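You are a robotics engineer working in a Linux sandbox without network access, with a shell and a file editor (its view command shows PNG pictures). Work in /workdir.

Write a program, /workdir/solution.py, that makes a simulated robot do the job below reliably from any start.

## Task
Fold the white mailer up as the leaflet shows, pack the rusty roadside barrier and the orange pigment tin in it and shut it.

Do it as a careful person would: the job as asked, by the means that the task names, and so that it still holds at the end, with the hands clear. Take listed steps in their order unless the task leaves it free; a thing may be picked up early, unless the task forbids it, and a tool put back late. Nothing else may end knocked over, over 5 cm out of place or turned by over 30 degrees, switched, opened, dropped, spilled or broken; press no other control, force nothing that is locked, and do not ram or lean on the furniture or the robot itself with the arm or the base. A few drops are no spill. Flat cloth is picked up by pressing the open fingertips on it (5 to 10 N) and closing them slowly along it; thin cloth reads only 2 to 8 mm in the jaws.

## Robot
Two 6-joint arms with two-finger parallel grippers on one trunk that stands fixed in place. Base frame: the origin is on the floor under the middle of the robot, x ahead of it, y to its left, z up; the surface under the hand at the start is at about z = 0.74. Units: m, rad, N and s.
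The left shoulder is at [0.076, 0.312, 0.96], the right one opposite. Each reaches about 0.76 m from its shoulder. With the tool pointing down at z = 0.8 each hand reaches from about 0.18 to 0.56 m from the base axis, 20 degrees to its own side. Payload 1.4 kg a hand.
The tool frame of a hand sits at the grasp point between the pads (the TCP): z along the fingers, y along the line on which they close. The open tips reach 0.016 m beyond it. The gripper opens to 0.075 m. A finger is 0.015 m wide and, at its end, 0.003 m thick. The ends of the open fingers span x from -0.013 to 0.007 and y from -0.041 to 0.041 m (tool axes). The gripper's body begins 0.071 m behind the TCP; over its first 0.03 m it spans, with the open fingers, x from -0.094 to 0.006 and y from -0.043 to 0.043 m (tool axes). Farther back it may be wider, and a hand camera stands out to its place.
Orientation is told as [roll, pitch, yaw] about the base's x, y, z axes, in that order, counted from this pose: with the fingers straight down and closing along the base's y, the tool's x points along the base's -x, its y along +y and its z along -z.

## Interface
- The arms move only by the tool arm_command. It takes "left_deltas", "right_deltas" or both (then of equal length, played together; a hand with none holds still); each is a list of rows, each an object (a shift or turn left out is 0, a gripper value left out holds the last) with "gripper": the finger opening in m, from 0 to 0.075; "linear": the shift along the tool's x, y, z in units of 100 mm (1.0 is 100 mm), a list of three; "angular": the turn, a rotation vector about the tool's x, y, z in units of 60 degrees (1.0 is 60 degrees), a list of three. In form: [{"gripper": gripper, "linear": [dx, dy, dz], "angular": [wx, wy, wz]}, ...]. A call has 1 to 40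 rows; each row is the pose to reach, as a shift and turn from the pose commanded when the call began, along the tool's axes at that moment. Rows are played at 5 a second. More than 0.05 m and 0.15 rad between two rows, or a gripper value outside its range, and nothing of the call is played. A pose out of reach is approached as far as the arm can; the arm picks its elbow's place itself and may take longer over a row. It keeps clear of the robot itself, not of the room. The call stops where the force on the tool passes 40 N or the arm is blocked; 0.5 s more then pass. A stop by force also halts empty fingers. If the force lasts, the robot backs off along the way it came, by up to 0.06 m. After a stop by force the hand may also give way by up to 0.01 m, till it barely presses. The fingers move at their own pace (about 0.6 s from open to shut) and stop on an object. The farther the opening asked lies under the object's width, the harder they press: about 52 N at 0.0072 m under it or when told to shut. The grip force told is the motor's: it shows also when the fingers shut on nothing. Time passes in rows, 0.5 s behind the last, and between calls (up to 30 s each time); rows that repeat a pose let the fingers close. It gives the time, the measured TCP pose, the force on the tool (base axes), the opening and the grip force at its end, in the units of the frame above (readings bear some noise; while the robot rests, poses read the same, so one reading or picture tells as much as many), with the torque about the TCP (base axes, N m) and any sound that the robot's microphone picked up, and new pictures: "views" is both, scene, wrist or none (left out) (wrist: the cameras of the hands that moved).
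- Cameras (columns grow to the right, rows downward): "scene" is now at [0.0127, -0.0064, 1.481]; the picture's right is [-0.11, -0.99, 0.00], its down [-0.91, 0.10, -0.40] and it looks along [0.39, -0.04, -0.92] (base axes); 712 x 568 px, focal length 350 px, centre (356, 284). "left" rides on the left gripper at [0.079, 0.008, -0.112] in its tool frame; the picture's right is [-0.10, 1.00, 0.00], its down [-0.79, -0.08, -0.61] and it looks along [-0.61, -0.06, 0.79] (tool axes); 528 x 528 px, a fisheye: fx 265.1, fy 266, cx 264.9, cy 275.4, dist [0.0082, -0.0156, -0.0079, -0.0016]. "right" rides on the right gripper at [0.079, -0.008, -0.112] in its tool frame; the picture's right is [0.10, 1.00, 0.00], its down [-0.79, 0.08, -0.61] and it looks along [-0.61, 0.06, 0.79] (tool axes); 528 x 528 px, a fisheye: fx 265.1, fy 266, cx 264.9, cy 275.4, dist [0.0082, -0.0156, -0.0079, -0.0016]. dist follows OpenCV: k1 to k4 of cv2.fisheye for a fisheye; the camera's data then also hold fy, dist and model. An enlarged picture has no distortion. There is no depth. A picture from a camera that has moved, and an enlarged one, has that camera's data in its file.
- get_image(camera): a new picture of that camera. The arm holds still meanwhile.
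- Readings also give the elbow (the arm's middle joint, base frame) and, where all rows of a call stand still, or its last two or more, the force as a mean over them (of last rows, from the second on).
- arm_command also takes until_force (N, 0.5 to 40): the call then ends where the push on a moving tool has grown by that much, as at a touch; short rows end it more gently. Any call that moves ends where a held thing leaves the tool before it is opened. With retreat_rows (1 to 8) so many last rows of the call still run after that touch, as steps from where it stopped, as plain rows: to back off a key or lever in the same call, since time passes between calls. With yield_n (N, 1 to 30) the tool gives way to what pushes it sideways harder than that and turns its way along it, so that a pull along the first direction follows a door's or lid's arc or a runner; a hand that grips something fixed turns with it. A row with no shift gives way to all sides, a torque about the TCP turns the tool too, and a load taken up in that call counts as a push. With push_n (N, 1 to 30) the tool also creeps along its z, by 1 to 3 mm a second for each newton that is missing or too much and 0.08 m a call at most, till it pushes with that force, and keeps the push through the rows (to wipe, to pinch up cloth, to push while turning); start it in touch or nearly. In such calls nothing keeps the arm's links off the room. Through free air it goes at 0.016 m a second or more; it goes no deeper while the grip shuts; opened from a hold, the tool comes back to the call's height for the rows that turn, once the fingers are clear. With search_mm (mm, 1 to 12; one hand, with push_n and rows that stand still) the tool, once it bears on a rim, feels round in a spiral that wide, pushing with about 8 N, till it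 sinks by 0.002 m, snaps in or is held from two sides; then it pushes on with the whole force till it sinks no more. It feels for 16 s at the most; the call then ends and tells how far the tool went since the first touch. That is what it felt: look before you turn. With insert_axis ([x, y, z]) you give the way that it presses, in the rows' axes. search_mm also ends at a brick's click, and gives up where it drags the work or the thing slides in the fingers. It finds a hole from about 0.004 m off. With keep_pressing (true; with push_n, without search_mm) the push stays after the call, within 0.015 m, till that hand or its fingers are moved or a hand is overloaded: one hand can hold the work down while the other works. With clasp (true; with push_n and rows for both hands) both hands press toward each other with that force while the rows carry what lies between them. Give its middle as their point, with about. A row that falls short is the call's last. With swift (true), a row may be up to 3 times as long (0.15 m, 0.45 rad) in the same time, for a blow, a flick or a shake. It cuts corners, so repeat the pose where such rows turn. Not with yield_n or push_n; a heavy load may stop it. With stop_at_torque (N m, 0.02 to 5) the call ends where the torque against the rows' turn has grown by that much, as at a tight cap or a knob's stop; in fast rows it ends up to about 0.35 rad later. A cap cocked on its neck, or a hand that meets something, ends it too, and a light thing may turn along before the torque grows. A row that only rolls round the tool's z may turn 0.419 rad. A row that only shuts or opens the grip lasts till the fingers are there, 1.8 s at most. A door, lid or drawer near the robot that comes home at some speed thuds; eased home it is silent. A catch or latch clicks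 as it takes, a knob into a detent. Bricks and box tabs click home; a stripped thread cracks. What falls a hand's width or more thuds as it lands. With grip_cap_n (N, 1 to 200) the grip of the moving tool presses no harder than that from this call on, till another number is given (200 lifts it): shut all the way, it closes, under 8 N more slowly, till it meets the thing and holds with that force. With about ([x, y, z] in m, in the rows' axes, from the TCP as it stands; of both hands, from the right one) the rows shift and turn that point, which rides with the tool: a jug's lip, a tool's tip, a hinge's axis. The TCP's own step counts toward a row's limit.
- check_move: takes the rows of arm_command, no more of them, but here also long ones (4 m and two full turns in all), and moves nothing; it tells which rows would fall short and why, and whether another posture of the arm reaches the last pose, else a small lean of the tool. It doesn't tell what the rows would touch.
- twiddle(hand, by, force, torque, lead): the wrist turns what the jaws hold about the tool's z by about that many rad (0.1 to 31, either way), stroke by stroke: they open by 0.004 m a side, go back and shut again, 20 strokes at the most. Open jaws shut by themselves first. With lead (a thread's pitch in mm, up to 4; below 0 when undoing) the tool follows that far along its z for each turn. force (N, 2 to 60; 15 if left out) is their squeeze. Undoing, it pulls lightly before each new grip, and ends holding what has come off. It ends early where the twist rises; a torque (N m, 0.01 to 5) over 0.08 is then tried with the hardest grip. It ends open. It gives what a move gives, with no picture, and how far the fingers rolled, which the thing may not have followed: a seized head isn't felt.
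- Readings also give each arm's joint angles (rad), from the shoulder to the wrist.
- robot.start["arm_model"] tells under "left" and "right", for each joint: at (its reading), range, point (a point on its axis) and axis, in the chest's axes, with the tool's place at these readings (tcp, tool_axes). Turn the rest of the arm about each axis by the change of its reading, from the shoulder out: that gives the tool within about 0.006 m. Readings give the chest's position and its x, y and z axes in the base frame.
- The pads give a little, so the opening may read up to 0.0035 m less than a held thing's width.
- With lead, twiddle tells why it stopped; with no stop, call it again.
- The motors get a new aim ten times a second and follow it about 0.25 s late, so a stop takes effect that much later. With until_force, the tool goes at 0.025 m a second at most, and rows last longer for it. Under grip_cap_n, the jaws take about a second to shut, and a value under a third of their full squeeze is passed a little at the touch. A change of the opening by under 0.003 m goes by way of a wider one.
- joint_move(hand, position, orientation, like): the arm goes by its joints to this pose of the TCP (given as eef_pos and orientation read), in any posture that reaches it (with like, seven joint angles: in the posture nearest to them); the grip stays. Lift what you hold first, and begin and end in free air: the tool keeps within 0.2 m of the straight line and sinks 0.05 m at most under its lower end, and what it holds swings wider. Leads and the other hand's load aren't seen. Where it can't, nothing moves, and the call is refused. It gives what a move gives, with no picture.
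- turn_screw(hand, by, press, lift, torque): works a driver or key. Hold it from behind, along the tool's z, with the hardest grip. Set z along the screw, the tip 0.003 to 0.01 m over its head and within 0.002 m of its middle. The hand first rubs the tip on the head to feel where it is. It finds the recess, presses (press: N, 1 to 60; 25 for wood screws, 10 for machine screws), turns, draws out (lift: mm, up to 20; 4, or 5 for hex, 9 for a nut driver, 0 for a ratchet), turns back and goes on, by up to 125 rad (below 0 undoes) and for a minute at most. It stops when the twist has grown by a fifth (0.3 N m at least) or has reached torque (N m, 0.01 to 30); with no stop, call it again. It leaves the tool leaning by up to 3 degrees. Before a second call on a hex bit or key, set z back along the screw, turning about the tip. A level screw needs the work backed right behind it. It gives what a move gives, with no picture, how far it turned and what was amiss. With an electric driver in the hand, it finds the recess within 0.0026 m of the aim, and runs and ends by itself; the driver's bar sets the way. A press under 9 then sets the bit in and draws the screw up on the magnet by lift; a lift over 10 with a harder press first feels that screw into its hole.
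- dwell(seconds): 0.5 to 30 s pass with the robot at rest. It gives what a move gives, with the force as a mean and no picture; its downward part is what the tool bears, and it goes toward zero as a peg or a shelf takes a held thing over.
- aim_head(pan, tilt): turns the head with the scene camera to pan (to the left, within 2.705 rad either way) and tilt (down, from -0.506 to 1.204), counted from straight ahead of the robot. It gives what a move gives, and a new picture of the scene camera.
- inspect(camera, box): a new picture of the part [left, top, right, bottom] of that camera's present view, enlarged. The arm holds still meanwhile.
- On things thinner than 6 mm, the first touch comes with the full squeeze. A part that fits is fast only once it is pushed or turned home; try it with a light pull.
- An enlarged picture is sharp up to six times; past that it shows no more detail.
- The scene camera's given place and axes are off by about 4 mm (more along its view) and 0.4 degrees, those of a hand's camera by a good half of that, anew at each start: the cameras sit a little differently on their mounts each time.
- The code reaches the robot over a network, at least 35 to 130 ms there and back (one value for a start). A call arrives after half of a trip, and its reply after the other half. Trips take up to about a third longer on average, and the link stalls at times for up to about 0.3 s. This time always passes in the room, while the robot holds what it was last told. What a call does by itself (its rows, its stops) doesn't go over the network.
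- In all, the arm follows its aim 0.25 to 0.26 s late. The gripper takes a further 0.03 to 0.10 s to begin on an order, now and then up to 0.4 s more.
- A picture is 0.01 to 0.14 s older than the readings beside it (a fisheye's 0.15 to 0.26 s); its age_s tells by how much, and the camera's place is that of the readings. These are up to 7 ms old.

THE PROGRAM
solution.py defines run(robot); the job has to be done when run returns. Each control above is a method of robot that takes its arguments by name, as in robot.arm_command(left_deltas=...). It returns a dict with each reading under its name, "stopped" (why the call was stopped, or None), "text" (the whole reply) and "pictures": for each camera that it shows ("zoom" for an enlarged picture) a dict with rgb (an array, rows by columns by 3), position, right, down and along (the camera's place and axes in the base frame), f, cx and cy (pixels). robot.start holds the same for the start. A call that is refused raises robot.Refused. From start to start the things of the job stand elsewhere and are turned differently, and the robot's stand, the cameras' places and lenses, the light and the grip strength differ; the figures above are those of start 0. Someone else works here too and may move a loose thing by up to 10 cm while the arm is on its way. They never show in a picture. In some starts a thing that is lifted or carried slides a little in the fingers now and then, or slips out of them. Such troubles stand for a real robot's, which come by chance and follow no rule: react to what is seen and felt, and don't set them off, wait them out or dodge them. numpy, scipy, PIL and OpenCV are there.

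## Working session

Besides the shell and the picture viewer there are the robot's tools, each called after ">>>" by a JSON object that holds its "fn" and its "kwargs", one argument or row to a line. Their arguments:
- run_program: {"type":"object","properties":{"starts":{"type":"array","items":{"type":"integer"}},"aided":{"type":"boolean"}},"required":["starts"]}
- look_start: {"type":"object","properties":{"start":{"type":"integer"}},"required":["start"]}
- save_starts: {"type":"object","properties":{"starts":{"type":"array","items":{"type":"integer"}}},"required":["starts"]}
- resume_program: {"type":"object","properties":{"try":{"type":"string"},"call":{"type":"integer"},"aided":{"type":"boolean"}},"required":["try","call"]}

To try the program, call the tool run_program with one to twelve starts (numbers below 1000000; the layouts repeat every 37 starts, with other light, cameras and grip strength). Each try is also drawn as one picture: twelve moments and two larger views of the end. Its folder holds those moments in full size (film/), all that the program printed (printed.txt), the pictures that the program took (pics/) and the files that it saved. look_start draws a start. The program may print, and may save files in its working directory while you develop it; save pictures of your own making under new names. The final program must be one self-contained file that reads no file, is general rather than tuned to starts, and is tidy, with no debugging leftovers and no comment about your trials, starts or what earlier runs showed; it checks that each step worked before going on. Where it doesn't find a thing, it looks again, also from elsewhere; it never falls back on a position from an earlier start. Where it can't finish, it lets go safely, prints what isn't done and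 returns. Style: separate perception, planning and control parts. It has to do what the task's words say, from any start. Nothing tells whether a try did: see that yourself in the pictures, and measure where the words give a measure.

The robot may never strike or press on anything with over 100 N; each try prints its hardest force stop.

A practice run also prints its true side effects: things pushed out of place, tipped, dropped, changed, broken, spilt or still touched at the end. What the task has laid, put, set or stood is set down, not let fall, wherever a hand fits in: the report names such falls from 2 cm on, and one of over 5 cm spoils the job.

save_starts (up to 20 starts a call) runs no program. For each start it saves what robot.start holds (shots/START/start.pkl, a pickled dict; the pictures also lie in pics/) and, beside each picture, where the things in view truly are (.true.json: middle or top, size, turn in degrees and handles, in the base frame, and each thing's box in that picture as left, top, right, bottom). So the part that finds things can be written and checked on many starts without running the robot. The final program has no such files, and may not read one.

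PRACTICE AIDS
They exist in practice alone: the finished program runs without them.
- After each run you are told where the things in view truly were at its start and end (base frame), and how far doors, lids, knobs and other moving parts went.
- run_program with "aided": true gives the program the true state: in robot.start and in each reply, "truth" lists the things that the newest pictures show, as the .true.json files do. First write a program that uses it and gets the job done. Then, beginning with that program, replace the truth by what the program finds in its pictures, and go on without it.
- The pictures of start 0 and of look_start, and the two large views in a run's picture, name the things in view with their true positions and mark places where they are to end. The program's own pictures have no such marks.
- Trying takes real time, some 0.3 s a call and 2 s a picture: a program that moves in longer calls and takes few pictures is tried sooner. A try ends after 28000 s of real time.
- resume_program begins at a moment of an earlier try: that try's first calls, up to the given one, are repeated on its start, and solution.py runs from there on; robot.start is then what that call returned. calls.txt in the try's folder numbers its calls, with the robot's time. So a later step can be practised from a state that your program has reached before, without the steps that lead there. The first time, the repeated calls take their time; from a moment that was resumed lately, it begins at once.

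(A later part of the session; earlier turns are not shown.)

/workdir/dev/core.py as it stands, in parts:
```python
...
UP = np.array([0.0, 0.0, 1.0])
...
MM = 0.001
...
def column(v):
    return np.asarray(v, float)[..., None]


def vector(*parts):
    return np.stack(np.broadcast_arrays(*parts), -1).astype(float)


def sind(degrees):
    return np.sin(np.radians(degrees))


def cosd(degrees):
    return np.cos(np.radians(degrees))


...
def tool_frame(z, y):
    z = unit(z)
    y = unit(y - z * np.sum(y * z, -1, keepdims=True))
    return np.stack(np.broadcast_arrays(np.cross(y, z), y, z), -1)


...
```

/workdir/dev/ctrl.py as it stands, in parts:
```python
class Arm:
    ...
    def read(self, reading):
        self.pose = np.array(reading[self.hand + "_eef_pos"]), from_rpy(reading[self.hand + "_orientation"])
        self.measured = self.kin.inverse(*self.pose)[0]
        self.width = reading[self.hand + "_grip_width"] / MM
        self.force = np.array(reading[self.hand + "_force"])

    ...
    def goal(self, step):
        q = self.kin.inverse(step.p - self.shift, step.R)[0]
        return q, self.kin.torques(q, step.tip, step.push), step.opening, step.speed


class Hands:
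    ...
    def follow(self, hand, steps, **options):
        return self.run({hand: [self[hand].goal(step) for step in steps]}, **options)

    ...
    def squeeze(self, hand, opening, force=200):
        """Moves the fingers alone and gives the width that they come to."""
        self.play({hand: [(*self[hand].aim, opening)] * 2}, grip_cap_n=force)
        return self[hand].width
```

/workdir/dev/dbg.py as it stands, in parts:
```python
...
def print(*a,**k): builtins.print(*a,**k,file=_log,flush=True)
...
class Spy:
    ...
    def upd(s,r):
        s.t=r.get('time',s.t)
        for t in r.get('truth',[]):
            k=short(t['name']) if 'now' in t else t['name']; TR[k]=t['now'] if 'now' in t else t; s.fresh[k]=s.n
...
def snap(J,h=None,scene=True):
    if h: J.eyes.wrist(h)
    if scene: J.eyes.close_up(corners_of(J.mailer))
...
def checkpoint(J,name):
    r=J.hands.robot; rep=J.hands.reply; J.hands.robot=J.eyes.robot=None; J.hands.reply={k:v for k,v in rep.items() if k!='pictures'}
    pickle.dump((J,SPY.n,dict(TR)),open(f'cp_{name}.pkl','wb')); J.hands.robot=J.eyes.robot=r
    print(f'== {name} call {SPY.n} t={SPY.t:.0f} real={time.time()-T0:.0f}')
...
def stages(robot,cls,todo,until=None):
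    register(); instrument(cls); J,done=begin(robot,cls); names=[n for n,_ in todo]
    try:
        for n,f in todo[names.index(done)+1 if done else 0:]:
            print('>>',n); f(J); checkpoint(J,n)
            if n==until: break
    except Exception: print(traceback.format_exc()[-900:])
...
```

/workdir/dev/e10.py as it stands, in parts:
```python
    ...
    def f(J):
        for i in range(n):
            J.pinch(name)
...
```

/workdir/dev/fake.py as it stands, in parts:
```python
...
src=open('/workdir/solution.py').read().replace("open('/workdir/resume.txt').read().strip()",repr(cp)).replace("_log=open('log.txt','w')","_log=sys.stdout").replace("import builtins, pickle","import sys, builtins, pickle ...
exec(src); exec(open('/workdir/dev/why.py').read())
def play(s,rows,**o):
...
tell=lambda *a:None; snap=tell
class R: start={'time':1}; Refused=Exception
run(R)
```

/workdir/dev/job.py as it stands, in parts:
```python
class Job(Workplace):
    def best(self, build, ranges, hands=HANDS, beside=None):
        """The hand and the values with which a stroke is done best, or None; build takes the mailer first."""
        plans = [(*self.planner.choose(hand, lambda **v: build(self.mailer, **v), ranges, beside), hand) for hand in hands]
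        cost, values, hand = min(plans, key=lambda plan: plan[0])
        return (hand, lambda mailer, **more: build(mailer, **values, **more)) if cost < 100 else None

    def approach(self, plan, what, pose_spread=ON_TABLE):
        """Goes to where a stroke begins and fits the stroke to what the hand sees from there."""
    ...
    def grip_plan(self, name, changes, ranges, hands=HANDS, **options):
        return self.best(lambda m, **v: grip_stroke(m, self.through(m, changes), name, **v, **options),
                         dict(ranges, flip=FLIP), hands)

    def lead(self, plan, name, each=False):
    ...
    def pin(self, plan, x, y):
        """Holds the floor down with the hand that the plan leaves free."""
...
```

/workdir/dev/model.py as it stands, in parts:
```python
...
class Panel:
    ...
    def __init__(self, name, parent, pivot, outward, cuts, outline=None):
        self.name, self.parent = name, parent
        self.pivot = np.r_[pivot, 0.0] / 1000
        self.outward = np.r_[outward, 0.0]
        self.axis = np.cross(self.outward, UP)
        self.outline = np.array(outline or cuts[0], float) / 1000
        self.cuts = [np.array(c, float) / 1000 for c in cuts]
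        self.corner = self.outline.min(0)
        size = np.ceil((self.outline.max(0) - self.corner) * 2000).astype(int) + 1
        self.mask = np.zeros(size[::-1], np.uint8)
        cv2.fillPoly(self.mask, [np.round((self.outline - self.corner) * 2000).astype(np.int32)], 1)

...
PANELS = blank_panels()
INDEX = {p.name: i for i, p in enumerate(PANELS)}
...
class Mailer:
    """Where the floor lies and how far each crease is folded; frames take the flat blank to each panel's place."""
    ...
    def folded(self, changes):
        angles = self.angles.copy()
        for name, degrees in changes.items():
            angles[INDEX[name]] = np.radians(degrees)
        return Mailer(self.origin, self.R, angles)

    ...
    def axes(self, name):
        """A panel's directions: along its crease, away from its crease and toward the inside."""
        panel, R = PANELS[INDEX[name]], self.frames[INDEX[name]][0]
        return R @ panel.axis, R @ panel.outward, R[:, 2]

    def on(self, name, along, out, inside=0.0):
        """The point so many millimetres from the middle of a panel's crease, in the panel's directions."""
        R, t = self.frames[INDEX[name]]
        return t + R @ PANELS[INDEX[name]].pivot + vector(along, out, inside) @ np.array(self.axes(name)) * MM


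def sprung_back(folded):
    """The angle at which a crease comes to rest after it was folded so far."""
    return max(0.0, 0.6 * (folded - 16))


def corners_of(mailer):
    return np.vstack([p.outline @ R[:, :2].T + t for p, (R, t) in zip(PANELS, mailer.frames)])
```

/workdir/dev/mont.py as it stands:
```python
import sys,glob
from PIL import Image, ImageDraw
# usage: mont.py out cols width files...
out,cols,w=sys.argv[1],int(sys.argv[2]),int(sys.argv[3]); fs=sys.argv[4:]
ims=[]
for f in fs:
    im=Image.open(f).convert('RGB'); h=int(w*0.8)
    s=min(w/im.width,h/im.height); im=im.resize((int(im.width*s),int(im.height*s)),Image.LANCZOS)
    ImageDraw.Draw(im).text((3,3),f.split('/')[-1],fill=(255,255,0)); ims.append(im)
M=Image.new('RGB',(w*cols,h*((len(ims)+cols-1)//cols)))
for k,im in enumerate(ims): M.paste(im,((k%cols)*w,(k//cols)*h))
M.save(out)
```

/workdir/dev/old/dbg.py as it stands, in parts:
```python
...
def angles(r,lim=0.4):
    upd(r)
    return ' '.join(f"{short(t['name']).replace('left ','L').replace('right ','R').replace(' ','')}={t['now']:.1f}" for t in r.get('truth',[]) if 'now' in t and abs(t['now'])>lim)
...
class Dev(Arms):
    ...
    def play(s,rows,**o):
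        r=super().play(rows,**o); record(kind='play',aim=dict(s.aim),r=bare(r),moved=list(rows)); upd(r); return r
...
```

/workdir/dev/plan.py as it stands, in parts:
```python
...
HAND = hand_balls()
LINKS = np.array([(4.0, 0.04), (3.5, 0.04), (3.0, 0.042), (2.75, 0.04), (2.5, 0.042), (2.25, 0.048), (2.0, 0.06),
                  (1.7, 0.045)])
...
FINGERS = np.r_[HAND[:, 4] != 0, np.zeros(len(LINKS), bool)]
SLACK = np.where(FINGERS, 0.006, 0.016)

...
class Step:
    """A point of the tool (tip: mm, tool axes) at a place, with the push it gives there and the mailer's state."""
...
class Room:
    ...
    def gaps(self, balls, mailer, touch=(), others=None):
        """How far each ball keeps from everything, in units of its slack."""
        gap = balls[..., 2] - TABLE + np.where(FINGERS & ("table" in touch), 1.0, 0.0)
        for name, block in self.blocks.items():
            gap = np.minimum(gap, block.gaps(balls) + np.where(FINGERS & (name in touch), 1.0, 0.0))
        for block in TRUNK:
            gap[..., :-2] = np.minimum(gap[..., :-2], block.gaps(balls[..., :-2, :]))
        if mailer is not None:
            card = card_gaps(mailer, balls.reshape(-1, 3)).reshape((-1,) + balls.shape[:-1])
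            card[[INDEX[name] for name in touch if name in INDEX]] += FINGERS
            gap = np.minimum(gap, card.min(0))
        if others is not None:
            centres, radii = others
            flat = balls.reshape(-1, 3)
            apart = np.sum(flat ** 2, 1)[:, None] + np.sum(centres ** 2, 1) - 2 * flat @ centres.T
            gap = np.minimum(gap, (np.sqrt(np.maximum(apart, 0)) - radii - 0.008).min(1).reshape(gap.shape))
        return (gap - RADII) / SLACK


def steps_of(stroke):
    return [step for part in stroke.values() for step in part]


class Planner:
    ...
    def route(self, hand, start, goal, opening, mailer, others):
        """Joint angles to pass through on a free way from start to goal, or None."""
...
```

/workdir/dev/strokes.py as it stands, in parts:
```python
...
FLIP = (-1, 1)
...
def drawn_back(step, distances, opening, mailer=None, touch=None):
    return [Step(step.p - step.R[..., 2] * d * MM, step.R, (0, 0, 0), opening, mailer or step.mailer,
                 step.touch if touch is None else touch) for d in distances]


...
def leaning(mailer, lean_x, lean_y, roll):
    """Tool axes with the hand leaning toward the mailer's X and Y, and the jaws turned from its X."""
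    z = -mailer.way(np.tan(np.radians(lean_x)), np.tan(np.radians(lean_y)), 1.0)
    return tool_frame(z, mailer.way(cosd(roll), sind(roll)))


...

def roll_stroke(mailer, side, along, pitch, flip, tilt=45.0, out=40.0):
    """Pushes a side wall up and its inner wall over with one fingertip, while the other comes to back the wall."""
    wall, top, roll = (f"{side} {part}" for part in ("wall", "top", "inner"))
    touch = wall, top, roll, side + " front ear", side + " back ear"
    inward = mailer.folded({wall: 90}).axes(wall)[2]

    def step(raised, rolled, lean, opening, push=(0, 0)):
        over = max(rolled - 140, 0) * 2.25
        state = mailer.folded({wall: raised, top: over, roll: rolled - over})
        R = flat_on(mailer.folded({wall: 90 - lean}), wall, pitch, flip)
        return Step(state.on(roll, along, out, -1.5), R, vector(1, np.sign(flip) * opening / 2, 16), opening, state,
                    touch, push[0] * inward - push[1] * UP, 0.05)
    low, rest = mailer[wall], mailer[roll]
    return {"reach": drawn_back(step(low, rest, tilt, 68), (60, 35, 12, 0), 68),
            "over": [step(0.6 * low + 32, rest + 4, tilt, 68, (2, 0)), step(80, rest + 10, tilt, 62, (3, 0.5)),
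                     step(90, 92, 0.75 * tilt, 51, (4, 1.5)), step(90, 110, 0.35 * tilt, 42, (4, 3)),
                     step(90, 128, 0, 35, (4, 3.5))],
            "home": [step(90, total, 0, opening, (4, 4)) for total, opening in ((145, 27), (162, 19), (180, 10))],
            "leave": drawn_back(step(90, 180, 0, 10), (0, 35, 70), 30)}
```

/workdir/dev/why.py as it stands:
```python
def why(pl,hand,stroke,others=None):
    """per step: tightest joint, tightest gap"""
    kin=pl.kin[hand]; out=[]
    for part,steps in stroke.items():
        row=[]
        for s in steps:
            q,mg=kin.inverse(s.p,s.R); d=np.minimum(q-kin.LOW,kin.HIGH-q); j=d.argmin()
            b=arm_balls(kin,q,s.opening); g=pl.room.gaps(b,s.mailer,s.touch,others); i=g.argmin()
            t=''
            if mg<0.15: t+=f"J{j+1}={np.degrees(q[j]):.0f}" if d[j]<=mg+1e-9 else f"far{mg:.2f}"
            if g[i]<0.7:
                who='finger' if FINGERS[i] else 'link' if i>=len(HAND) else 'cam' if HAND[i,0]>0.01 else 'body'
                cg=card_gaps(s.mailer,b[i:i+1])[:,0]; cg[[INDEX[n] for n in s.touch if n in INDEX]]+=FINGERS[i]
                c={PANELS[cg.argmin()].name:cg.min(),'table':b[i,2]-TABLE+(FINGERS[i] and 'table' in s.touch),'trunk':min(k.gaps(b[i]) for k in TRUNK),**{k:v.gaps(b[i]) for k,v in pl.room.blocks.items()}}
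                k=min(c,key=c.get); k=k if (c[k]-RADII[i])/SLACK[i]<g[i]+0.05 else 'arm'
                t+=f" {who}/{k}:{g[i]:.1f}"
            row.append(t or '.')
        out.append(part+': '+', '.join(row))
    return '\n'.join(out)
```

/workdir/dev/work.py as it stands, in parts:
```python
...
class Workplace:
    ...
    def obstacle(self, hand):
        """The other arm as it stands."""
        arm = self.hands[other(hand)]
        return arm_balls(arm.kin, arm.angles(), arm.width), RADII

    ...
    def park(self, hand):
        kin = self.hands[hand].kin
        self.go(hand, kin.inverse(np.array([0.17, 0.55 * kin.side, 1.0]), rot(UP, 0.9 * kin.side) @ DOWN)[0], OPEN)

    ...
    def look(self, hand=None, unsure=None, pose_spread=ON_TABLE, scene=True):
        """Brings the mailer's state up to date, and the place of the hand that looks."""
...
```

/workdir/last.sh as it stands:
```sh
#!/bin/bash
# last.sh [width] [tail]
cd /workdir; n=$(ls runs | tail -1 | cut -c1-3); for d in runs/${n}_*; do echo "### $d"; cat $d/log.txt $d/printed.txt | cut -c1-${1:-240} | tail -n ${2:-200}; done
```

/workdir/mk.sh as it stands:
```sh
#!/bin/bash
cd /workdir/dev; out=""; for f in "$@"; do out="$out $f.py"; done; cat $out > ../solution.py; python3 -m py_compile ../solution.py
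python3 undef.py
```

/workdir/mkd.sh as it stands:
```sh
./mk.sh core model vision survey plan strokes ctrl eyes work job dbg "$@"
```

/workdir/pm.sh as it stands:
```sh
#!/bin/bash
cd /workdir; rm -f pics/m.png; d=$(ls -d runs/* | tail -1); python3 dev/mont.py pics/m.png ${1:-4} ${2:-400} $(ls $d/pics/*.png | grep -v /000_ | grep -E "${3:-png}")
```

View /workdir/pics/m.png

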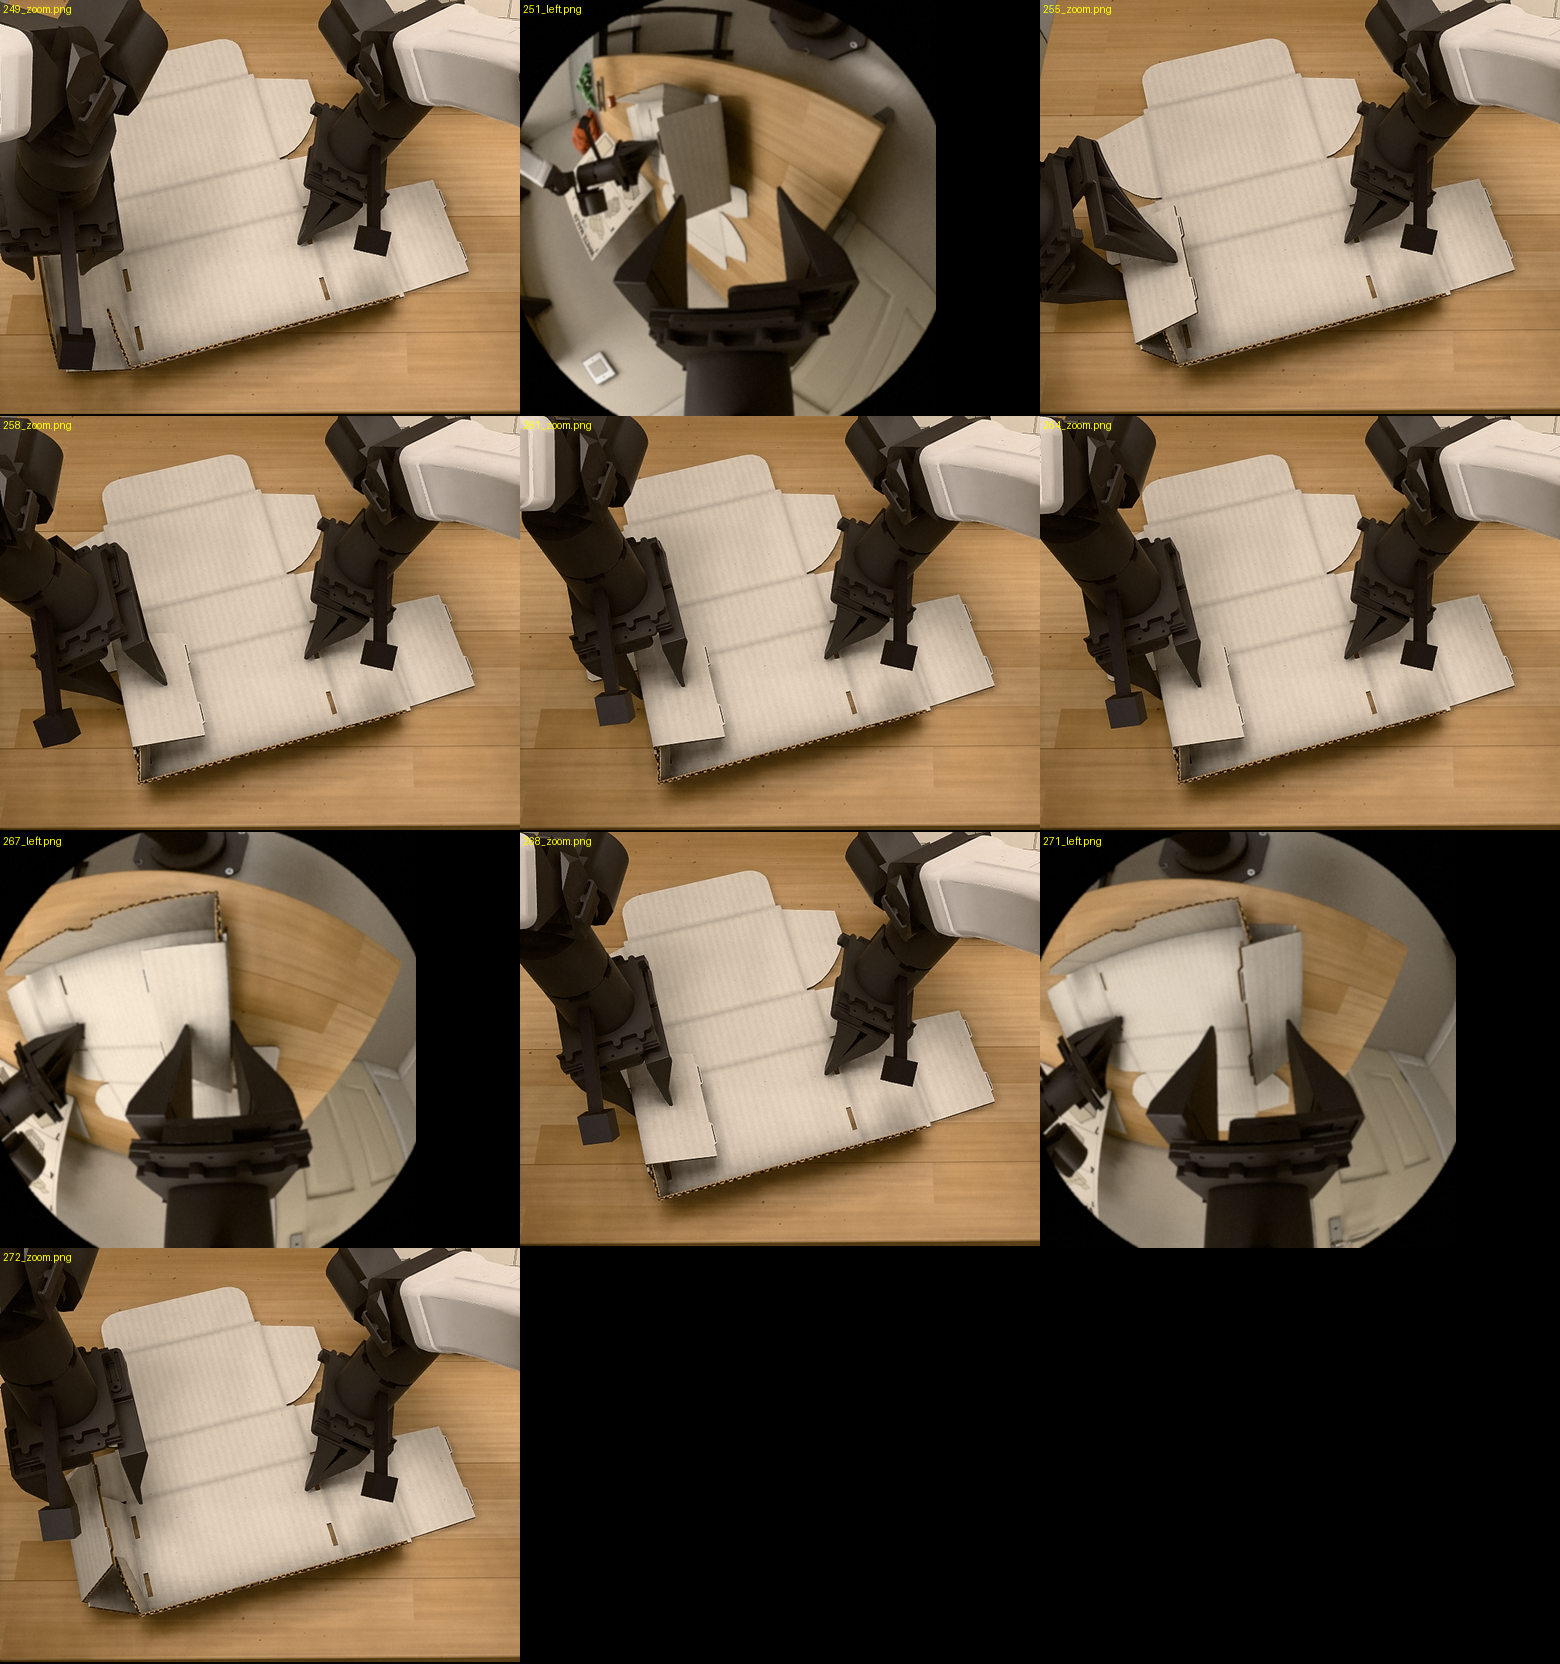

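```bash
cd /workdir
python3 - <<'E'
s=open('dev/plan.py').read()
s=s.replace('''SLACK = np.where''','''TIPS = FINGERS * np.where(np.r_[HAND[:, 2], LINKS[:, 1]] > 0.005, 1.0, 0.004)
SLACK = np.where''')
s=s.replace('''            card[[INDEX[name] for name in touch if name in INDEX]] += FINGERS
''','''            card[[INDEX[name] for name in touch if name in INDEX]] += FINGERS
            card[[INDEX[name[:-5]] for name in touch if name.endswith(" face")]] += TIPS
''')
open('dev/plan.py','w').write(s)
s=open('dev/why.py').read()
s=s.replace("+=FINGERS[i]\n","+=FINGERS[i]; cg[[INDEX[n[:-5]] for n in s.touch if n.endswith(' face')]]+=TIPS[i]\n")
open('dev/why.py','w').write(s)
s=open('dev/model.py').read()
s=s.replace('''def corners_of''','''def crease_moment(name, rest, angle):
    """What it takes (N m) to hold a crease that rested at one angle at another."""
    panel = PANELS[INDEX[name]]
    length = np.ptp(panel.outline @ panel.axis[:2])
    return 0.032 * length * (angle - max(rest, sprung_back(angle)))


def corners_of''')
open('dev/model.py','w').write(s)
s=open('dev/strokes.py').read()
s=s.replace('''def roll_stroke''','''def push_stroke(mailer, name, angle, along, out, lean_x, lean_y, roll, swing_x, swing_y, twist, touch=()):
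    """Folds a standing panel on to this angle with the shut fingertips, and lets it come back."""
    rest = mailer[name]
    touch = (name + " face", *touch)

    def step(now, rested, gap=0.0):
        state, share = mailer.folded({name: now}), (now - rest) / (angle - rest)
        R = leaning(mailer, lean_x + share * swing_x, lean_y + share * swing_y, roll + share * twist)
        inside = state.axes(name)[2]
        corner = np.clip(inside @ R / 0.15, -1, 1)
        return Step(state.on(name, along, out, -1.5 - gap), R, vector(1 + 6 * corner[..., 0], 3 * corner[..., 1], 16),
                    0, state, touch, inside * max(crease_moment(name, rested, now), 0) / (np.mean(out) * MM))
    after = max(rest, sprung_back(angle))
    return {"reach": drawn_back(step(rest, rest, 10), (70, 35, 0), 0),
            "push": [step(a, rest) for a in np.linspace(rest, angle, int((angle - rest) / 20) + 2)],
            "back": [step(a, after) for a in np.linspace(angle, after, 5)[1:]],
            "leave": drawn_back(step(after, after, 10), (0, 35, 70), 0)}


def roll_stroke''')
s=s.replace('''step(90, 92, 0.75 * tilt, 51, (4, 1.5)), step(90, 110, 0.35 * tilt, 42, (4, 3)),
                     step(90, 128, 0, 35, (4, 3.5))],''','''step(88, 92, 0.75 * tilt, 51, (3, 1.5)), step(88, 110, 0.35 * tilt, 42, (2, 3)),
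                     step(88, 128, 0, 35, (1.5, 3.5))],''').replace("step(90, total, 0, opening, (4, 4))","step(89, total, 0, opening, (1.5, 4))")
open('dev/strokes.py','w').write(s)
E
cat > dev/e14.py <<'E'
LE=dict(lean_x=(-50,50,0,25),lean_y=(-55,55,0,40),roll=(-180,180),swing_x=(-50,50,0,30),swing_y=(-60,60,0,30),twist=(-120,120,0,90))
def push(J,n,a,rng,hands,pin=None,hold=0,each=False,touch=()):
    p=J.best(lambda m,**v:push_stroke(m,n,a,touch=touch,**v),dict(LE,**rng),hands)
    if pin: J.held=J.pin(p,*pin)
    h,b=J.approach(p,n); s=b(J.mailer); H=J.hands; H.follow(h,s['reach'])
    for st in ([[x] for x in s['push']] if each else [s['push']]): H.follow(h,st); tell(J,h,f'push{st[-1].mailer[n]:.0f}')
    if hold: J.hands.robot.dwell(seconds=hold); H.follow(h,s['push'][-1:]); tell(J,h,'held')
    H.follow(h,s['back']); tell(J,h,'back'); H.follow(h,s['leave']); J.mailer=s['leave'][-1].mailer; J.look(h,{n:(J.mailer[n]-25,J.mailer[n]+25)})
FR=dict(along=(20,60),out=(40,55,50,10))
def creep(J):
    J.mailer=J.mailer.folded({'left top':0,'left inner':75,'left wall':0})
    push(J,'front',135,FR,['left'],((40,70),(35,95)),30,True)
def flat(J): push(J,'front',178,FR,['left'],None,0,True,('floor',))
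def ear(J):
    h,l=J.held; J.hands.follow(h,l); J.park(h)
    push(J,'left front ear',152,dict(along=(-5,15),out=(35,50,45,10)),['left'],((-20,58),(-20,45)),0,True)
def side(J):
    p=J.grip_plan('left inner',[{'left inner':75},{'left wall':40,'left inner':65},{'left wall':75,'left inner':65},{'left wall':38,'left inner':72}],dict(along=(-45,45,0,60),out=(25,40),pitch=(-45,45,0,30)),['left'])
    h=J.lead(p,'inner'); J.look(h,{'left wall':(15,60),'left inner':(50,90)})
def roll(J):
    p=J.best(lambda m,**v:roll_stroke(m,'left',**v),dict(along=(-30,30,0,30),pitch=(-35,35,0,20),flip=FLIP),['left'])
    h,b=J.approach(p,'roll'); s=b(J.mailer); H=J.hands; H.follow(h,s['reach']); tell(J,h,'reach')
    for k,st in enumerate(s['over']+s['home']):
        H.follow(h,[st],grip_cap_n=25); tell(J,h,f"o={st.opening:.0f}")
        if k in (3,5,7): snap(J)
    w=H.squeeze(h,0); tell(J,h,'squeezed'); snap(J,h); checkpoint(J,'sq'); H.squeeze(h,min(w+22,75)); tell(J,h,'open')
    for st in s['leave']: st.opening=min(w+22,75)
    H.follow(h,s['leave']); tell(J,h,'left'); snap(J,h)
def run(robot):
    stages(robot,Job,[('front',0),('creep',creep),('flat',flat),('ear',ear),('side',side),('roll',roll)])
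E
./mkd.sh e14; echo /workdir/runs/024_start2/cp_front.pkl > resume.txt; WHY=5 python3 dev/fake.py $(cat resume.txt)
```

```text
>> creep
  plan L 0.5 lean_x=-2 lean_y=2 roll=30 swing_x=-8 swing_y=-11 twist=15 along=23 out=55 0.8s
  plan R 2.8 x=67 y=44 lean_x=15 lean_y=-20 roll=-138 3.6s
Traceback (most recent call last):
  File "<string>", line 1453, in stages
  File "<string>", line 1477, in creep
  File "<string>", line 1472, in push
  File "<string>", line 1387, in __getattr__
AttributeError: type object 'R' has no attribute 'dwell'
```

```bash
cd /workdir; python3 - <<'E'
s=open('dev/strokes.py').read()
s=s.replace('''def push_stroke(mailer, name, angle, along, out, lean_x, lean_y, roll, swing_x, swing_y, twist, touch=()):''','''def slanted(mailer, name, pitch, slant, roll):
    """Tool axes with the fingers meeting a panel's outer face at this slant."""
    along, out, inside = mailer.axes(name)
    ahead = column(sind(pitch)) * along - column(cosd(pitch)) * out
    z = column(cosd(slant)) * ahead + column(sind(slant)) * inside
    aside = np.cross(inside, ahead)
    return tool_frame(z, column(cosd(roll)) * np.cross(z, aside) + column(sind(roll)) * aside)


def push_stroke(mailer, name, angle, along, out, pitch, slant, roll, last_pitch, last_slant, twist, touch=()):''')
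s=s.replace('''        R = leaning(mailer, lean_x + share * swing_x, lean_y + share * swing_y, roll + share * twist)
''','''        R = slanted(state, name, pitch + share * (last_pitch - pitch), slant + share * (last_slant - slant),
                    roll + share * twist)
''')
open('dev/strokes.py','w').write(s)
s=open('dev/e14.py').read()
s=s.replace(s.split('\n')[0],"LE=dict(roll=(-180,180),twist=(-120,120,0,90),slant=(12,50,22,15),last_slant=(12,100),pitch=(-45,45,0,30),last_pitch=(-45,45,0,30))")
s=s.replace("FR=dict(along=(20,60),","FR=dict(last_slant=(40,100,80,20),along=(20,60),").replace("dict(along=(-5,15),out=(35,50,45,10))","dict(along=(-15,5),out=(35,50,45,10),pitch=(50,130,90,30),last_pitch=(50,130,90,30),last_slant=(12,50,22,15))")
open('dev/e14.py','w').write(s)
s=open('dev/fake.py').read()
s=s.replace("Refused=Exception","Refused=Exception; dwell=lambda **k:{}")
open('dev/fake.py','w').write(s)
E
./mkd.sh e14;  WHY=5 python3 dev/fake.py $(cat resume.txt); PARTS='core model' python3 -c "
exec(open('dev/lib.py').read()); m=Mailer([0,0,0],np.eye(3)).folded({'front':90,'back':90})
for n in ['front','back','left front ear','right front ear','left back ear','right back ear','left wall','right wall','lid','left wing','right wing']: print(n,np.round(m.axes(n)[0]))"
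```

```text
>> creep
  plan L 4.3 roll=1 twist=-49 slant=15 last_slant=56 pitch=28 last_pitch=-9 along=55 out=48 0.8s
  plan R 1.2 x=53 y=39 lean_x=15 lean_y=-5 roll=102 3.7s
== creep call 169 t=31 real=5
>> flat
  plan L 2.0 roll=-11 twist=50 slant=13 last_slant=84 pitch=13 last_pitch=-21 along=41 out=53 0.8s
== flat call 180 t=50 real=6
>> ear
  plan L 0.1 roll=161 twist=-7 slant=20 last_slant=22 pitch=93 last_pitch=88 along=-10 out=44 1.1s
  plan R 1.3 x=56 y=3 lean_x=17 lean_y=-2 roll=135 5.1s
== ear call 197 t=99 real=12
>> side
  plan L 0.3 along=3 out=27 pitch=16 flip=-1 0.8s
== side call 203 t=113 real=13
>> roll
  plan L 0.0 along=-0 pitch=-0 flip=-0 0.7s
== sq call 214 t=129 real=14
== roll call 216 t=133 real=14
front [-1.  0.  0.]
back [1. 0. 0.]
left front ear [ 0.  0. -1.]
right front ear [ 0. -0.  1.]
left back ear [0. 0. 1.]
right back ear [ 0. -0. -1.]
left wall [0. 1. 0.]
right wall [ 0. -1.  0.]
lid [1. 0. 0.]
left wing [0. 0. 1.]
right wing [ 0. -0. -1.]
```

```bash
cd /workdir; python3 - <<'E'
s=open('dev/model.py').read()
s=s.replace('''        self.axis = np.cross(self.outward, UP)
''','''        self.axis = np.cross(self.outward, UP)
        self.along = np.abs(self.axis) * (-1 if outward[0] and pivot[1] > 0 else 1)
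''').replace("return R @ panel.axis, R @ panel.outward, R[:, 2]","return R @ panel.along, R @ panel.outward, R[:, 2]")
s=s.replace('''"""A panel's directions: along its crease, away from its crease and toward the inside."""''','''"""A panel's directions: along its crease (with X, or Y, or down once it stands), away from it, and inside."""''')
open('dev/model.py','w').write(s)
s=open('dev/e14.py').read()
s=s.replace("along=(20,60)","along=(-60,-20)").replace("along=(-15,5)","along=(2,12)")
open('dev/e14.py','w').write(s)
E
./mkd.sh e14;  WHY=5 python3 dev/fake.py $(cat resume.txt)
```

```text
>> creep
  plan L 5.6 roll=-14 twist=3 slant=12 last_slant=54 pitch=-28 last_pitch=-39 along=-45 out=49 0.8s
reach: ., ., .
push:  finger/front:0.7, ., ., ., .
back: ., ., ., .
leave: ., ., .
  plan R 2.8 x=52 y=35 lean_x=25 lean_y=-2 roll=97 3.8s
== creep call 169 t=31 real=5
>> flat
  plan L 0.9 roll=-5 twist=-11 slant=13 last_slant=78 pitch=-1 last_pitch=3 along=-37 out=53 1.0s
== flat call 180 t=49 real=6
>> ear
  plan L 3.3 roll=171 twist=19 slant=18 last_slant=16 pitch=92 last_pitch=106 along=9 out=40 0.9s
  plan R 0.8 x=57 y=-20 lean_x=9 lean_y=-9 roll=-180 5.5s
== ear call 197 t=95 real=12
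>> side
  plan L 0.3 along=9 out=25 pitch=16 flip=-0 0.9s
== side call 203 t=109 real=13
>> roll
  plan L 0.0 along=-0 pitch=-0 flip=-0 0.8s
== sq call 214 t=125 real=14
== roll call 216 t=128 real=14
```

>>> {"fn": "resume_program", "kwargs": {
  "try": "024_start2",
  "call": 156,
  "aided": true
}}

```text
start 2: the program ran to its end; ended at 419 s after 37 calls; force stops 1, the hardest at 40 N; side effects: none; picture: runs/028_start2/film.png
truly, at the start (base frame, m): white mailer middle [0.426, 0.18, 0.741], turned -42.0 degrees; rusty roadside barrier middle [0.4, -0.359, 0.752], turned 166.0 degrees; white mailer inside top [0.429, 0.183, 0.743], turned -42.0 degrees; orange pigment tin middle [0.401, -0.219, 0.749], turned 87.0 degrees; white mailer right front ear middle [0.454, 0.03, 0.741], turned to -0.0 degrees (shut 90.0, open 0.0); white mailer left inner wall middle [0.277, 0.317, 0.741], turned to 0.0 degrees (shut 90.0, open 0.0); white mailer left wall top middle [0.303, 0.293, 0.741], turned to 0.0 degrees (shut 90.0, open 0.0); white mailer left back ear middle [0.398, 0.331, 0.741], turned to 0.0 degrees (shut 90.0, open 0.0); white mailer left outer wall middle [0.329, 0.269, 0.741], turned to 0.0 degrees (shut 90.0, open 0.0); mailer leaflet middle [0.687, -0.216, 0.873], turned -95.0 degrees; white mailer front wall middle [0.363, 0.111, 0.741], turned to 0.0 degrees (shut 90.0, open 0.0); white mailer left lid wing middle [0.47, 0.394, 0.741], turned to 0.0 degrees (shut 90.0, open 0.0); white mailer right inner wall middle [0.576, 0.044, 0.741], turned to 0.0 degrees (shut 90.0, open 0.0); white mailer right wall top middle [0.549, 0.068, 0.741], turned to 0.0 degrees (shut 90.0, open 0.0); white mailer right outer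 wall middle [0.523, 0.092, 0.741], turned to 0.0 degrees (shut 90.0, open 0.0); white mailer left front ear middle [0.273, 0.194, 0.741], turned to -0.0 degrees (shut 90.0, open 0.0)
truly, at the end (base frame, m): white mailer middle [0.4, 0.142, 0.741], turned -80.0 degrees; rusty roadside barrier middle [0.4, -0.359, 0.752], turned 166.0 degrees; white mailer inside top [0.404, 0.143, 0.743], turned -80.0 degrees; orange pigment tin middle [0.401, -0.219, 0.749], turned 87.0 degrees; white mailer front wall middle [0.33, 0.129, 0.772], turned to 72.6 degrees (shut 90.0, open 0.0); white mailer left front ear middle [0.308, 0.25, 0.771], turned to -1.3 degrees (shut 90.0, open 0.0); white mailer back wall middle [0.493, 0.159, 0.741], turned to 0.0 degrees (shut 90.0, open 0.0); white mailer left outer wall middle [0.377, 0.271, 0.742], turned to 0.0 degrees (shut 90.0, open 0.0); white mailer left inner wall middle [0.368, 0.318, 0.772], turned to 73.9 degrees (shut 90.0, open 0.0); white mailer left back ear middle [0.469, 0.279, 0.742], turned to 0.3 degrees (shut 90.0, open 0.0); white mailer left wall top middle [0.37, 0.306, 0.742], turned to 0.1 degrees (shut 90.0, open 0.0); white mailer right front ear middle [0.352, 0.009, 0.771], turned to -1.3 degrees (shut 90.0, open 0.0); white mailer right outer wall middle [0.424, 0.013, 0.742], turned to 0.0 degrees (shut 90.0, open 0.0); white mailer right back ear middle [0.514, 0.038, 0.742], turned to 0.2 degrees (shut 90.0, open 0.0); white mailer lid middle [0.584, 0.176, 0.742], turned to 0.0 degrees (shut 90.0, open 0.0); white mailer right wall top middle [0.43, -0.022, 0.742], turned to -0.1 degrees (shut 90.0, open 0.0)
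truly, parts that move: white mailer right front ear turns from 90 (shut) to 0 (open) degrees: -0 at the start, -1.3 to -0 on the way, -1.3 at the end; white mailer left inner wall turns from 90 (shut) to 0 (open) degrees: 0 at the start, 0 to 74.6 on the way, 73.9 at the end; white mailer left wall top turns from 90 (shut) to 0 (open) degrees: 0 at the start, 0 to 0.1 on the way, 0.1 at the end; white mailer left back ear turns from 90 (shut) to 0 (open) degrees: 0 at the start, 0 to 0.4 on the way, 0.3 at the end; white mailer left outer wall turns from 90 (shut) to 0 (open) degrees: 0 at the start, 0 to 0.7 on the way, 0 at the end; white mailer front wall turns from 90 (shut) to 0 (open) degrees: 0 at the start, 0 to 134.8 on the way, 72.6 at the end; white mailer left lid wing turns from 90 (shut) to 0 (open) degrees: 0 at the start, 0 to 0 on the way, 0 at the end; white mailer right inner wall turns from 90 (shut) to 0 (open) degrees: 0 at the start, 0 to 0 on the way, -0 at the end
```

```bash
cd /workdir; ./last.sh; ./pm.sh 4 400
```

```text
### runs/028_start2
>> creep
  plan L 5.6 roll=-14 twist=3 slant=12 last_slant=54 pitch=-28 last_pitch=-39 along=-45 out=49
  plan R 2.8 x=52 y=35 lean_x=25 lean_y=-2 roll=97
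  [158] look 310/317 [ 0.  -0.   0.8] front=66 Linner=75 @387.9,136.4,-74.1 | front=67 Linner=75 @387,139,-74
  [159] pinned R tip[51, 30, 3] err[3, -5, -2] w=0.0 F[1, 0, 20] | front=67 Linner=74 @387,139,-74
  [162] look 248/266 [-0.  -0.1  0.4] front=66 Lwall=-2 Linner=75 @389.1,135.7,-74.6 | front=67 Linner=74? @387,139,-74
  [164] push66 L tip[-49, -86, 16] err[-10, 2, -23] w=0.0 F[4, 0, -3] | front=74 Linner=74 @387,139,-74
  [165] push84 L tip[-51, -68, 20] err[-12, 7, -23] w=0.0 F[-1, -2, 0] | front=88 Linner=74 @387,139,-74
  [166] push101 L tip[-54, -61, 15] err[-15, 1, -28] w=0.0 F[0, -5, 0] | front=95 Linner=74 @390,141,-76
  [167] push118 L tip[-59, -54, 8] err[-19, -5, -33] w=0.0 F[4, -4, 1] | front=101 Linner=74 @394,144,-78
  [168] push135 L tip[-61, -52, 3] err[-20, -16, -32] w=0.0 F[0, -9, 10] | front=108 Linner=74 @396,144,-79
  [170] held L tip[-62, -51, 3] err[-21, -14, -32] w=0.0 F[2, -6, 10] | front=108 Linner=74 @396,145,-80
  [171] back L tip[-51, -83, 15] err[-12, 2, -26] w=0.0 F[-1, 1, -1] | front=74 Linner=74? @397,145,-80
  [174] look 353/395 [ 0.2  0.5 -0.3] front=63 Linner=75 @398.8,141.4,-80.5 | front=67 Linner=74? @397,145,-80
== creep call 174 t=374 real=119
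>> flat
  plan L 6.6 roll=2 twist=-32 slant=12 last_slant=51 pitch=-27 last_pitch=18 along=-31 out=53
  [177] look 229/279 [ 0.   0.  -0.4] front=65 Linner=75 @400.3,143.2,-81.0 | front=67 Linner=74? @397,145,-80
  [179] push65 L tip[-29, -88, 48] err[4, 0, 0] w=0.0 F[5, 0, -2] | front=67 Linner=74? @397,145,-80
  [180] push84 L tip[-29, -70, 53] err[0, 1, 1] w=0.0 F[3, 0, 0] | front=87 Linner=74? @397,145,-80
  [181] push103 L tip[-19, -44, 56] err[7, 11, 5] w=0.0 F[6, 0, -1] | front=114 Linner=74? @397,145,-80
  [182] push121 L tip[-20, -26, 46] err[6, 13, -1] w=0.0 F[-1, -5, 1] | front=135 Linner=74 @397,145,-80
  [183] push140 L tip[-17, -30, 47] err[9, -4, 9] w=0.0 F[3, -12, 9] | front=132 Linner=74? @397,145,-80
  [184] push159 L tip[-13, -49, 60] err[13, -31, 36] w=0.0 F[0, -26, 23] | front=108 Linner=74? @397,145,-80
   !! call 185 stopped: stopped in row 2 (left hand): the force on the tool passed its limit at 40 N (the readings are from after the stop) (hand on the other arm); the commanded pose is now the measured one
  [185] push178 L tip[-17, -65, 69] err[0, 0, 0] w=0.0 F[0, 0, 3] | front=73 Linner=74 @397,145,-80
  [186] back L tip[-15, -50, 58] err[7, 23, 6] w=0.0 F[-1, -4, 7] | front=73 Linner=74? @399,142,-80
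  [189] look 379/408 [-0.6  0.1 -1.3] front=73 Linner=75 @403.5,139.3,-80.2 | front=73 Linner=74 @400,142,-80
== flat call 189 t=393 real=164
>> ear
  plan L 16.5 roll=158 twist=78 slant=13 last_slant=49 pitch=100 last_pitch=100 along=10 out=50
  plan R 0.6 x=43 y=12 lean_x=9 lean_y=-8 roll=110
^^^^^^^^^^^^^^^^^
  File "solution.py", line 1246, in go
    if way is None or not self.hands.travel(hand, way, opening):
                          ~~~~~~~~~~~~~~~~~^^^^^^^^^^^^^^^^^^^^
  File "solution.py", line 1051, in travel
    done = self.run({hand: [(q, np.zeros(6), opening, 0.18) for q in way + way[-1:]]})
  File "solution.py", line 1042, in run
    return self.play(rows, **options)
           ~~~~~~~~~^^^^^^^^^^^^^^^^^
  File "solution.py", line 1012, in play
    self.reply = self.robot.arm_command(**options)
                 ~~~~~~~~~~~~~~~~~~~~~~^^^^^^^^^^^
  File "solution.py", line 1400, in call
    r=f(**k); s.n+=1; s.upd(r)
           ~~~~~~~~~~~~^^
Refused: row 11 steps farther than a row can; nothing moved
```

```bash
cd /workdir; tail -n 40 runs/028_start2/calls.txt | cut -c1-260 | head -14; ls runs/028_start2 runs/028_start2/pics | head -50
```

```text
153 307.0 s arm_command
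154 309.5 s arm_command
155 309.6 s get_image
156 309.6 s inspect
157 320.2 s arm_command
158 320.2 s get_image
159 327.6 s arm_command
160 329.6 s arm_command
161 330.4 s arm_command
162 330.4 s get_image
163 332.9 s arm_command
164 333.8 s arm_command
165 335.0 s arm_command
166 336.2 s arm_command
runs/028_start2:
calls.txt
cp_creep.pkl
cp_flat.pkl
film
film.png
log.txt
look158.pkl
look162.pkl
look174.pkl
look177.pkl
look189.pkl
ov158.jpg
ov162.jpg
ov174.jpg
ov177.jpg
ov189.jpg
pics
printed.txt
solution.py

runs/028_start2/pics:
192_zoom.json
192_zoom.png
194_right.json
194_right.png
199_left.json
199_left.png
211_left.json
211_left.png
212_zoom.json
212_zoom.png
215_left.json
215_left.png
227_left.json
227_left.png
228_zoom.json
228_zoom.png
```

View /workdir/pics/m.png

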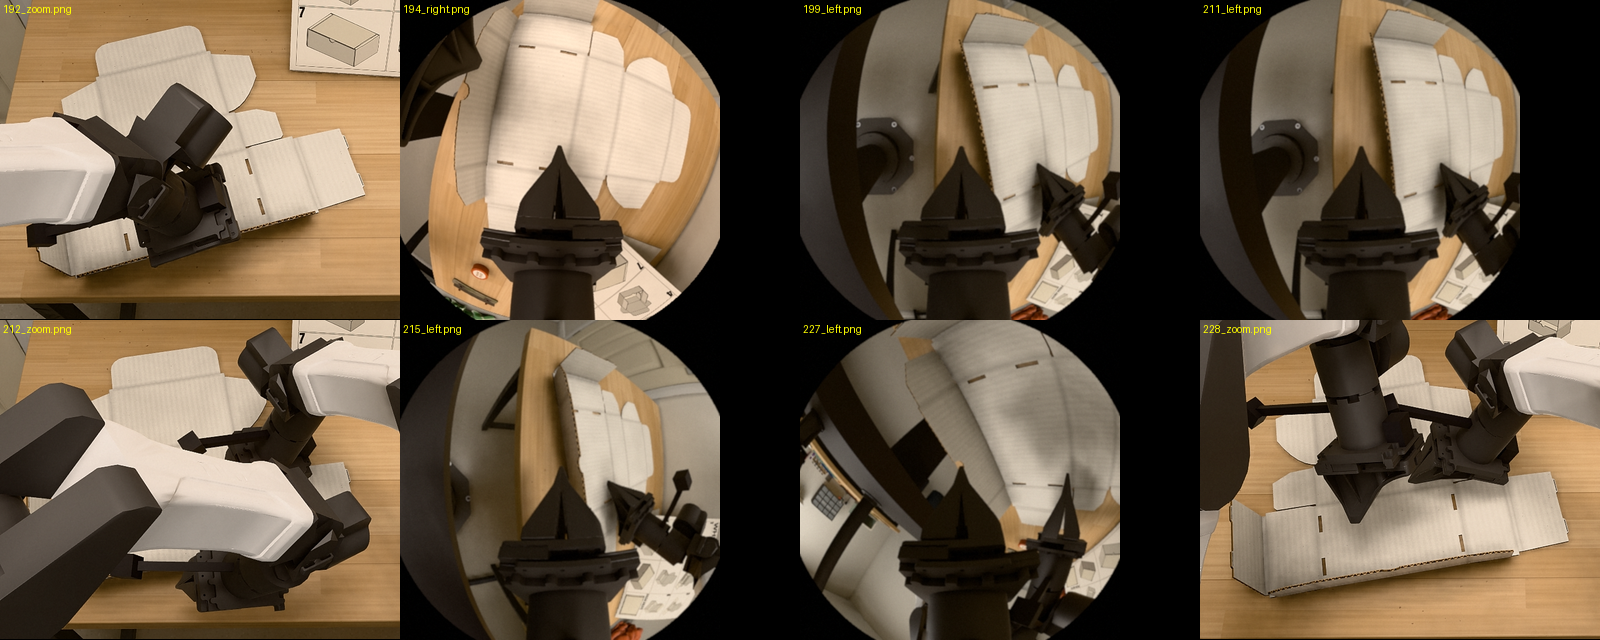

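```bash
cd /workdir; python3 - <<'E'
s=open('dev/dbg.py').read()
s=s.replace("r=f(**k); s.n+=1; s.upd(r)\n","r=f(**k); s.n+=1; s.upd(r); open('texts.txt','a').write(f'#{s.n} {name} '+str({a:(len(b) if isinstance(b,list) else b) for a,b in k.items()})+'\\n'+str(r.get('text'))+'\\n')\n")
open('dev/dbg.py','w').write(s)
s=open('dev/e14.py').read()
s=s[:s.index('def creep')]+'''def creep(J):
    J.mailer=J.mailer.folded({'left top':0,'left inner':75,'left wall':0})
    p=J.best(lambda m,**v:push_stroke(m,'front',135,**v),dict(LE,**FR),['left'])
    J.held=J.pin(p,(40,70),(35,95)); st=steps_of(p[1](J.mailer))[0]; a=J.hands['left']; q=a.goal(st)[0]
    way=J.planner.route('left',a.target,q,0,J.mailer,J.obstacle('left')); print(np.degrees(a.target),np.degrees(way))
    a.trim=np.zeros(6); J.hands.run({'left':[(x,np.zeros(6),0,0.18) for x in way+way[-1:]]})
    for i in range(3):
        print(np.degrees(a.angles()-a.target)); J.hands.play({'left':[(*a.aim,0)]*3})
def run(robot):
    stages(robot,Job,[('front',0),('creep',creep)])
'''
open('dev/e15.py','w').write(s)
E
./mkd.sh e15
```

```text
(no output)
```

>>> {"fn": "resume_program", "kwargs": {
  "try": "024_start2",
  "call": 156
}}

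```text
start 2: the program ran to its end; ended at 333 s after 7 calls; force stops 0; side effects: order box is still touched; picture: runs/029_start2/film.png
truly, at the start (base frame, m): white mailer middle [0.426, 0.18, 0.741], turned -42.0 degrees; rusty roadside barrier middle [0.4, -0.359, 0.752], turned 166.0 degrees; white mailer inside top [0.429, 0.183, 0.743], turned -42.0 degrees; orange pigment tin middle [0.401, -0.219, 0.749], turned 87.0 degrees; white mailer right front ear middle [0.454, 0.03, 0.741], turned to -0.0 degrees (shut 90.0, open 0.0); white mailer left inner wall middle [0.277, 0.317, 0.741], turned to 0.0 degrees (shut 90.0, open 0.0); white mailer left wall top middle [0.303, 0.293, 0.741], turned to 0.0 degrees (shut 90.0, open 0.0); white mailer left back ear middle [0.398, 0.331, 0.741], turned to 0.0 degrees (shut 90.0, open 0.0); white mailer left outer wall middle [0.329, 0.269, 0.741], turned to 0.0 degrees (shut 90.0, open 0.0); mailer leaflet middle [0.687, -0.216, 0.873], turned -95.0 degrees; white mailer front wall middle [0.363, 0.111, 0.741], turned to 0.0 degrees (shut 90.0, open 0.0); white mailer left lid wing middle [0.47, 0.394, 0.741], turned to 0.0 degrees (shut 90.0, open 0.0); white mailer right inner wall middle [0.576, 0.044, 0.741], turned to 0.0 degrees (shut 90.0, open 0.0); white mailer right wall top middle [0.549, 0.068, 0.741], turned to 0.0 degrees (shut 90.0, open 0.0); white mailer right outer wall middle [0.523, 0.092, 0.741], turned to 0.0 degrees (shut 90.0, open 0.0); white mailer left front ear middle [0.273, 0.194, 0.741], turned to -0.0 degrees (shut 90.0, open 0.0)
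truly, at the end (base frame, m): white mailer middle [0.387, 0.139, 0.741], turned -74.0 degrees; rusty roadside barrier middle [0.4, -0.359, 0.752], turned 166.0 degrees; white mailer inside top [0.391, 0.14, 0.743], turned -74.0 degrees; orange pigment tin middle [0.401, -0.219, 0.749], turned 87.0 degrees; white mailer front wall middle [0.316, 0.118, 0.771], turned to 66.9 degrees (shut 90.0, open 0.0); white mailer right outer wall middle [0.423, 0.013, 0.742], turned to 0.1 degrees (shut 90.0, open 0.0); white mailer back wall middle [0.477, 0.165, 0.741], turned to 0.0 degrees (shut 90.0, open 0.0); white mailer right back ear middle [0.51, 0.047, 0.742], turned to 0.1 degrees (shut 90.0, open 0.0); white mailer right wall top middle [0.433, -0.021, 0.742], turned to -0.1 degrees (shut 90.0, open 0.0); white mailer right front ear middle [0.35, 0.0, 0.77], turned to -0.1 degrees (shut 90.0, open 0.0); white mailer left front ear middle [0.282, 0.236, 0.77], turned to -0.1 degrees (shut 90.0, open 0.0); white mailer right inner wall middle [0.443, -0.055, 0.742], turned to -0.0 degrees (shut 90.0, open 0.0); white mailer right lid wing middle [0.598, 0.084, 0.742], turned to 0.0 degrees (shut 90.0, open 0.0); white mailer lid middle [0.566, 0.191, 0.742], turned to -0.0 degrees (shut 90.0, open 0.0); white mailer left outer wall middle [0.35, 0.264, 0.742], turned to 0.1 degrees (shut 90.0, open 0.0); white mailer left back ear middle [0.441, 0.282, 0.742], turned to 0.4 degrees (shut 90.0, open 0.0)
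truly, parts that move: white mailer right front ear turns from 90 (shut) to 0 (open) degrees: -0 at the start, -0.1 to -0 on the way, -0.1 at the end; white mailer left inner wall turns from 90 (shut) to 0 (open) degrees: 0 at the start, 0 to 74.6 on the way, 74.5 at the end; white mailer left wall top turns from 90 (shut) to 0 (open) degrees: 0 at the start, 0 to 0.1 on the way, 0.1 at the end; white mailer left back ear turns from 90 (shut) to 0 (open) degrees: 0 at the start, 0 to 0.4 on the way, 0.4 at the end; white mailer left outer wall turns from 90 (shut) to 0 (open) degrees: 0 at the start, 0 to 0.1 on the way, 0.1 at the end; white mailer front wall turns from 90 (shut) to 0 (open) degrees: 0 at the start, 0 to 66.9 on the way, 66.9 at the end; white mailer left lid wing turns from 90 (shut) to 0 (open) degrees: 0 at the start, 0 to 0 on the way, 0 at the end; white mailer right inner wall turns from 90 (shut) to 0 (open) degrees: 0 at the start, 0 to 0 on the way, -0 at the end
```

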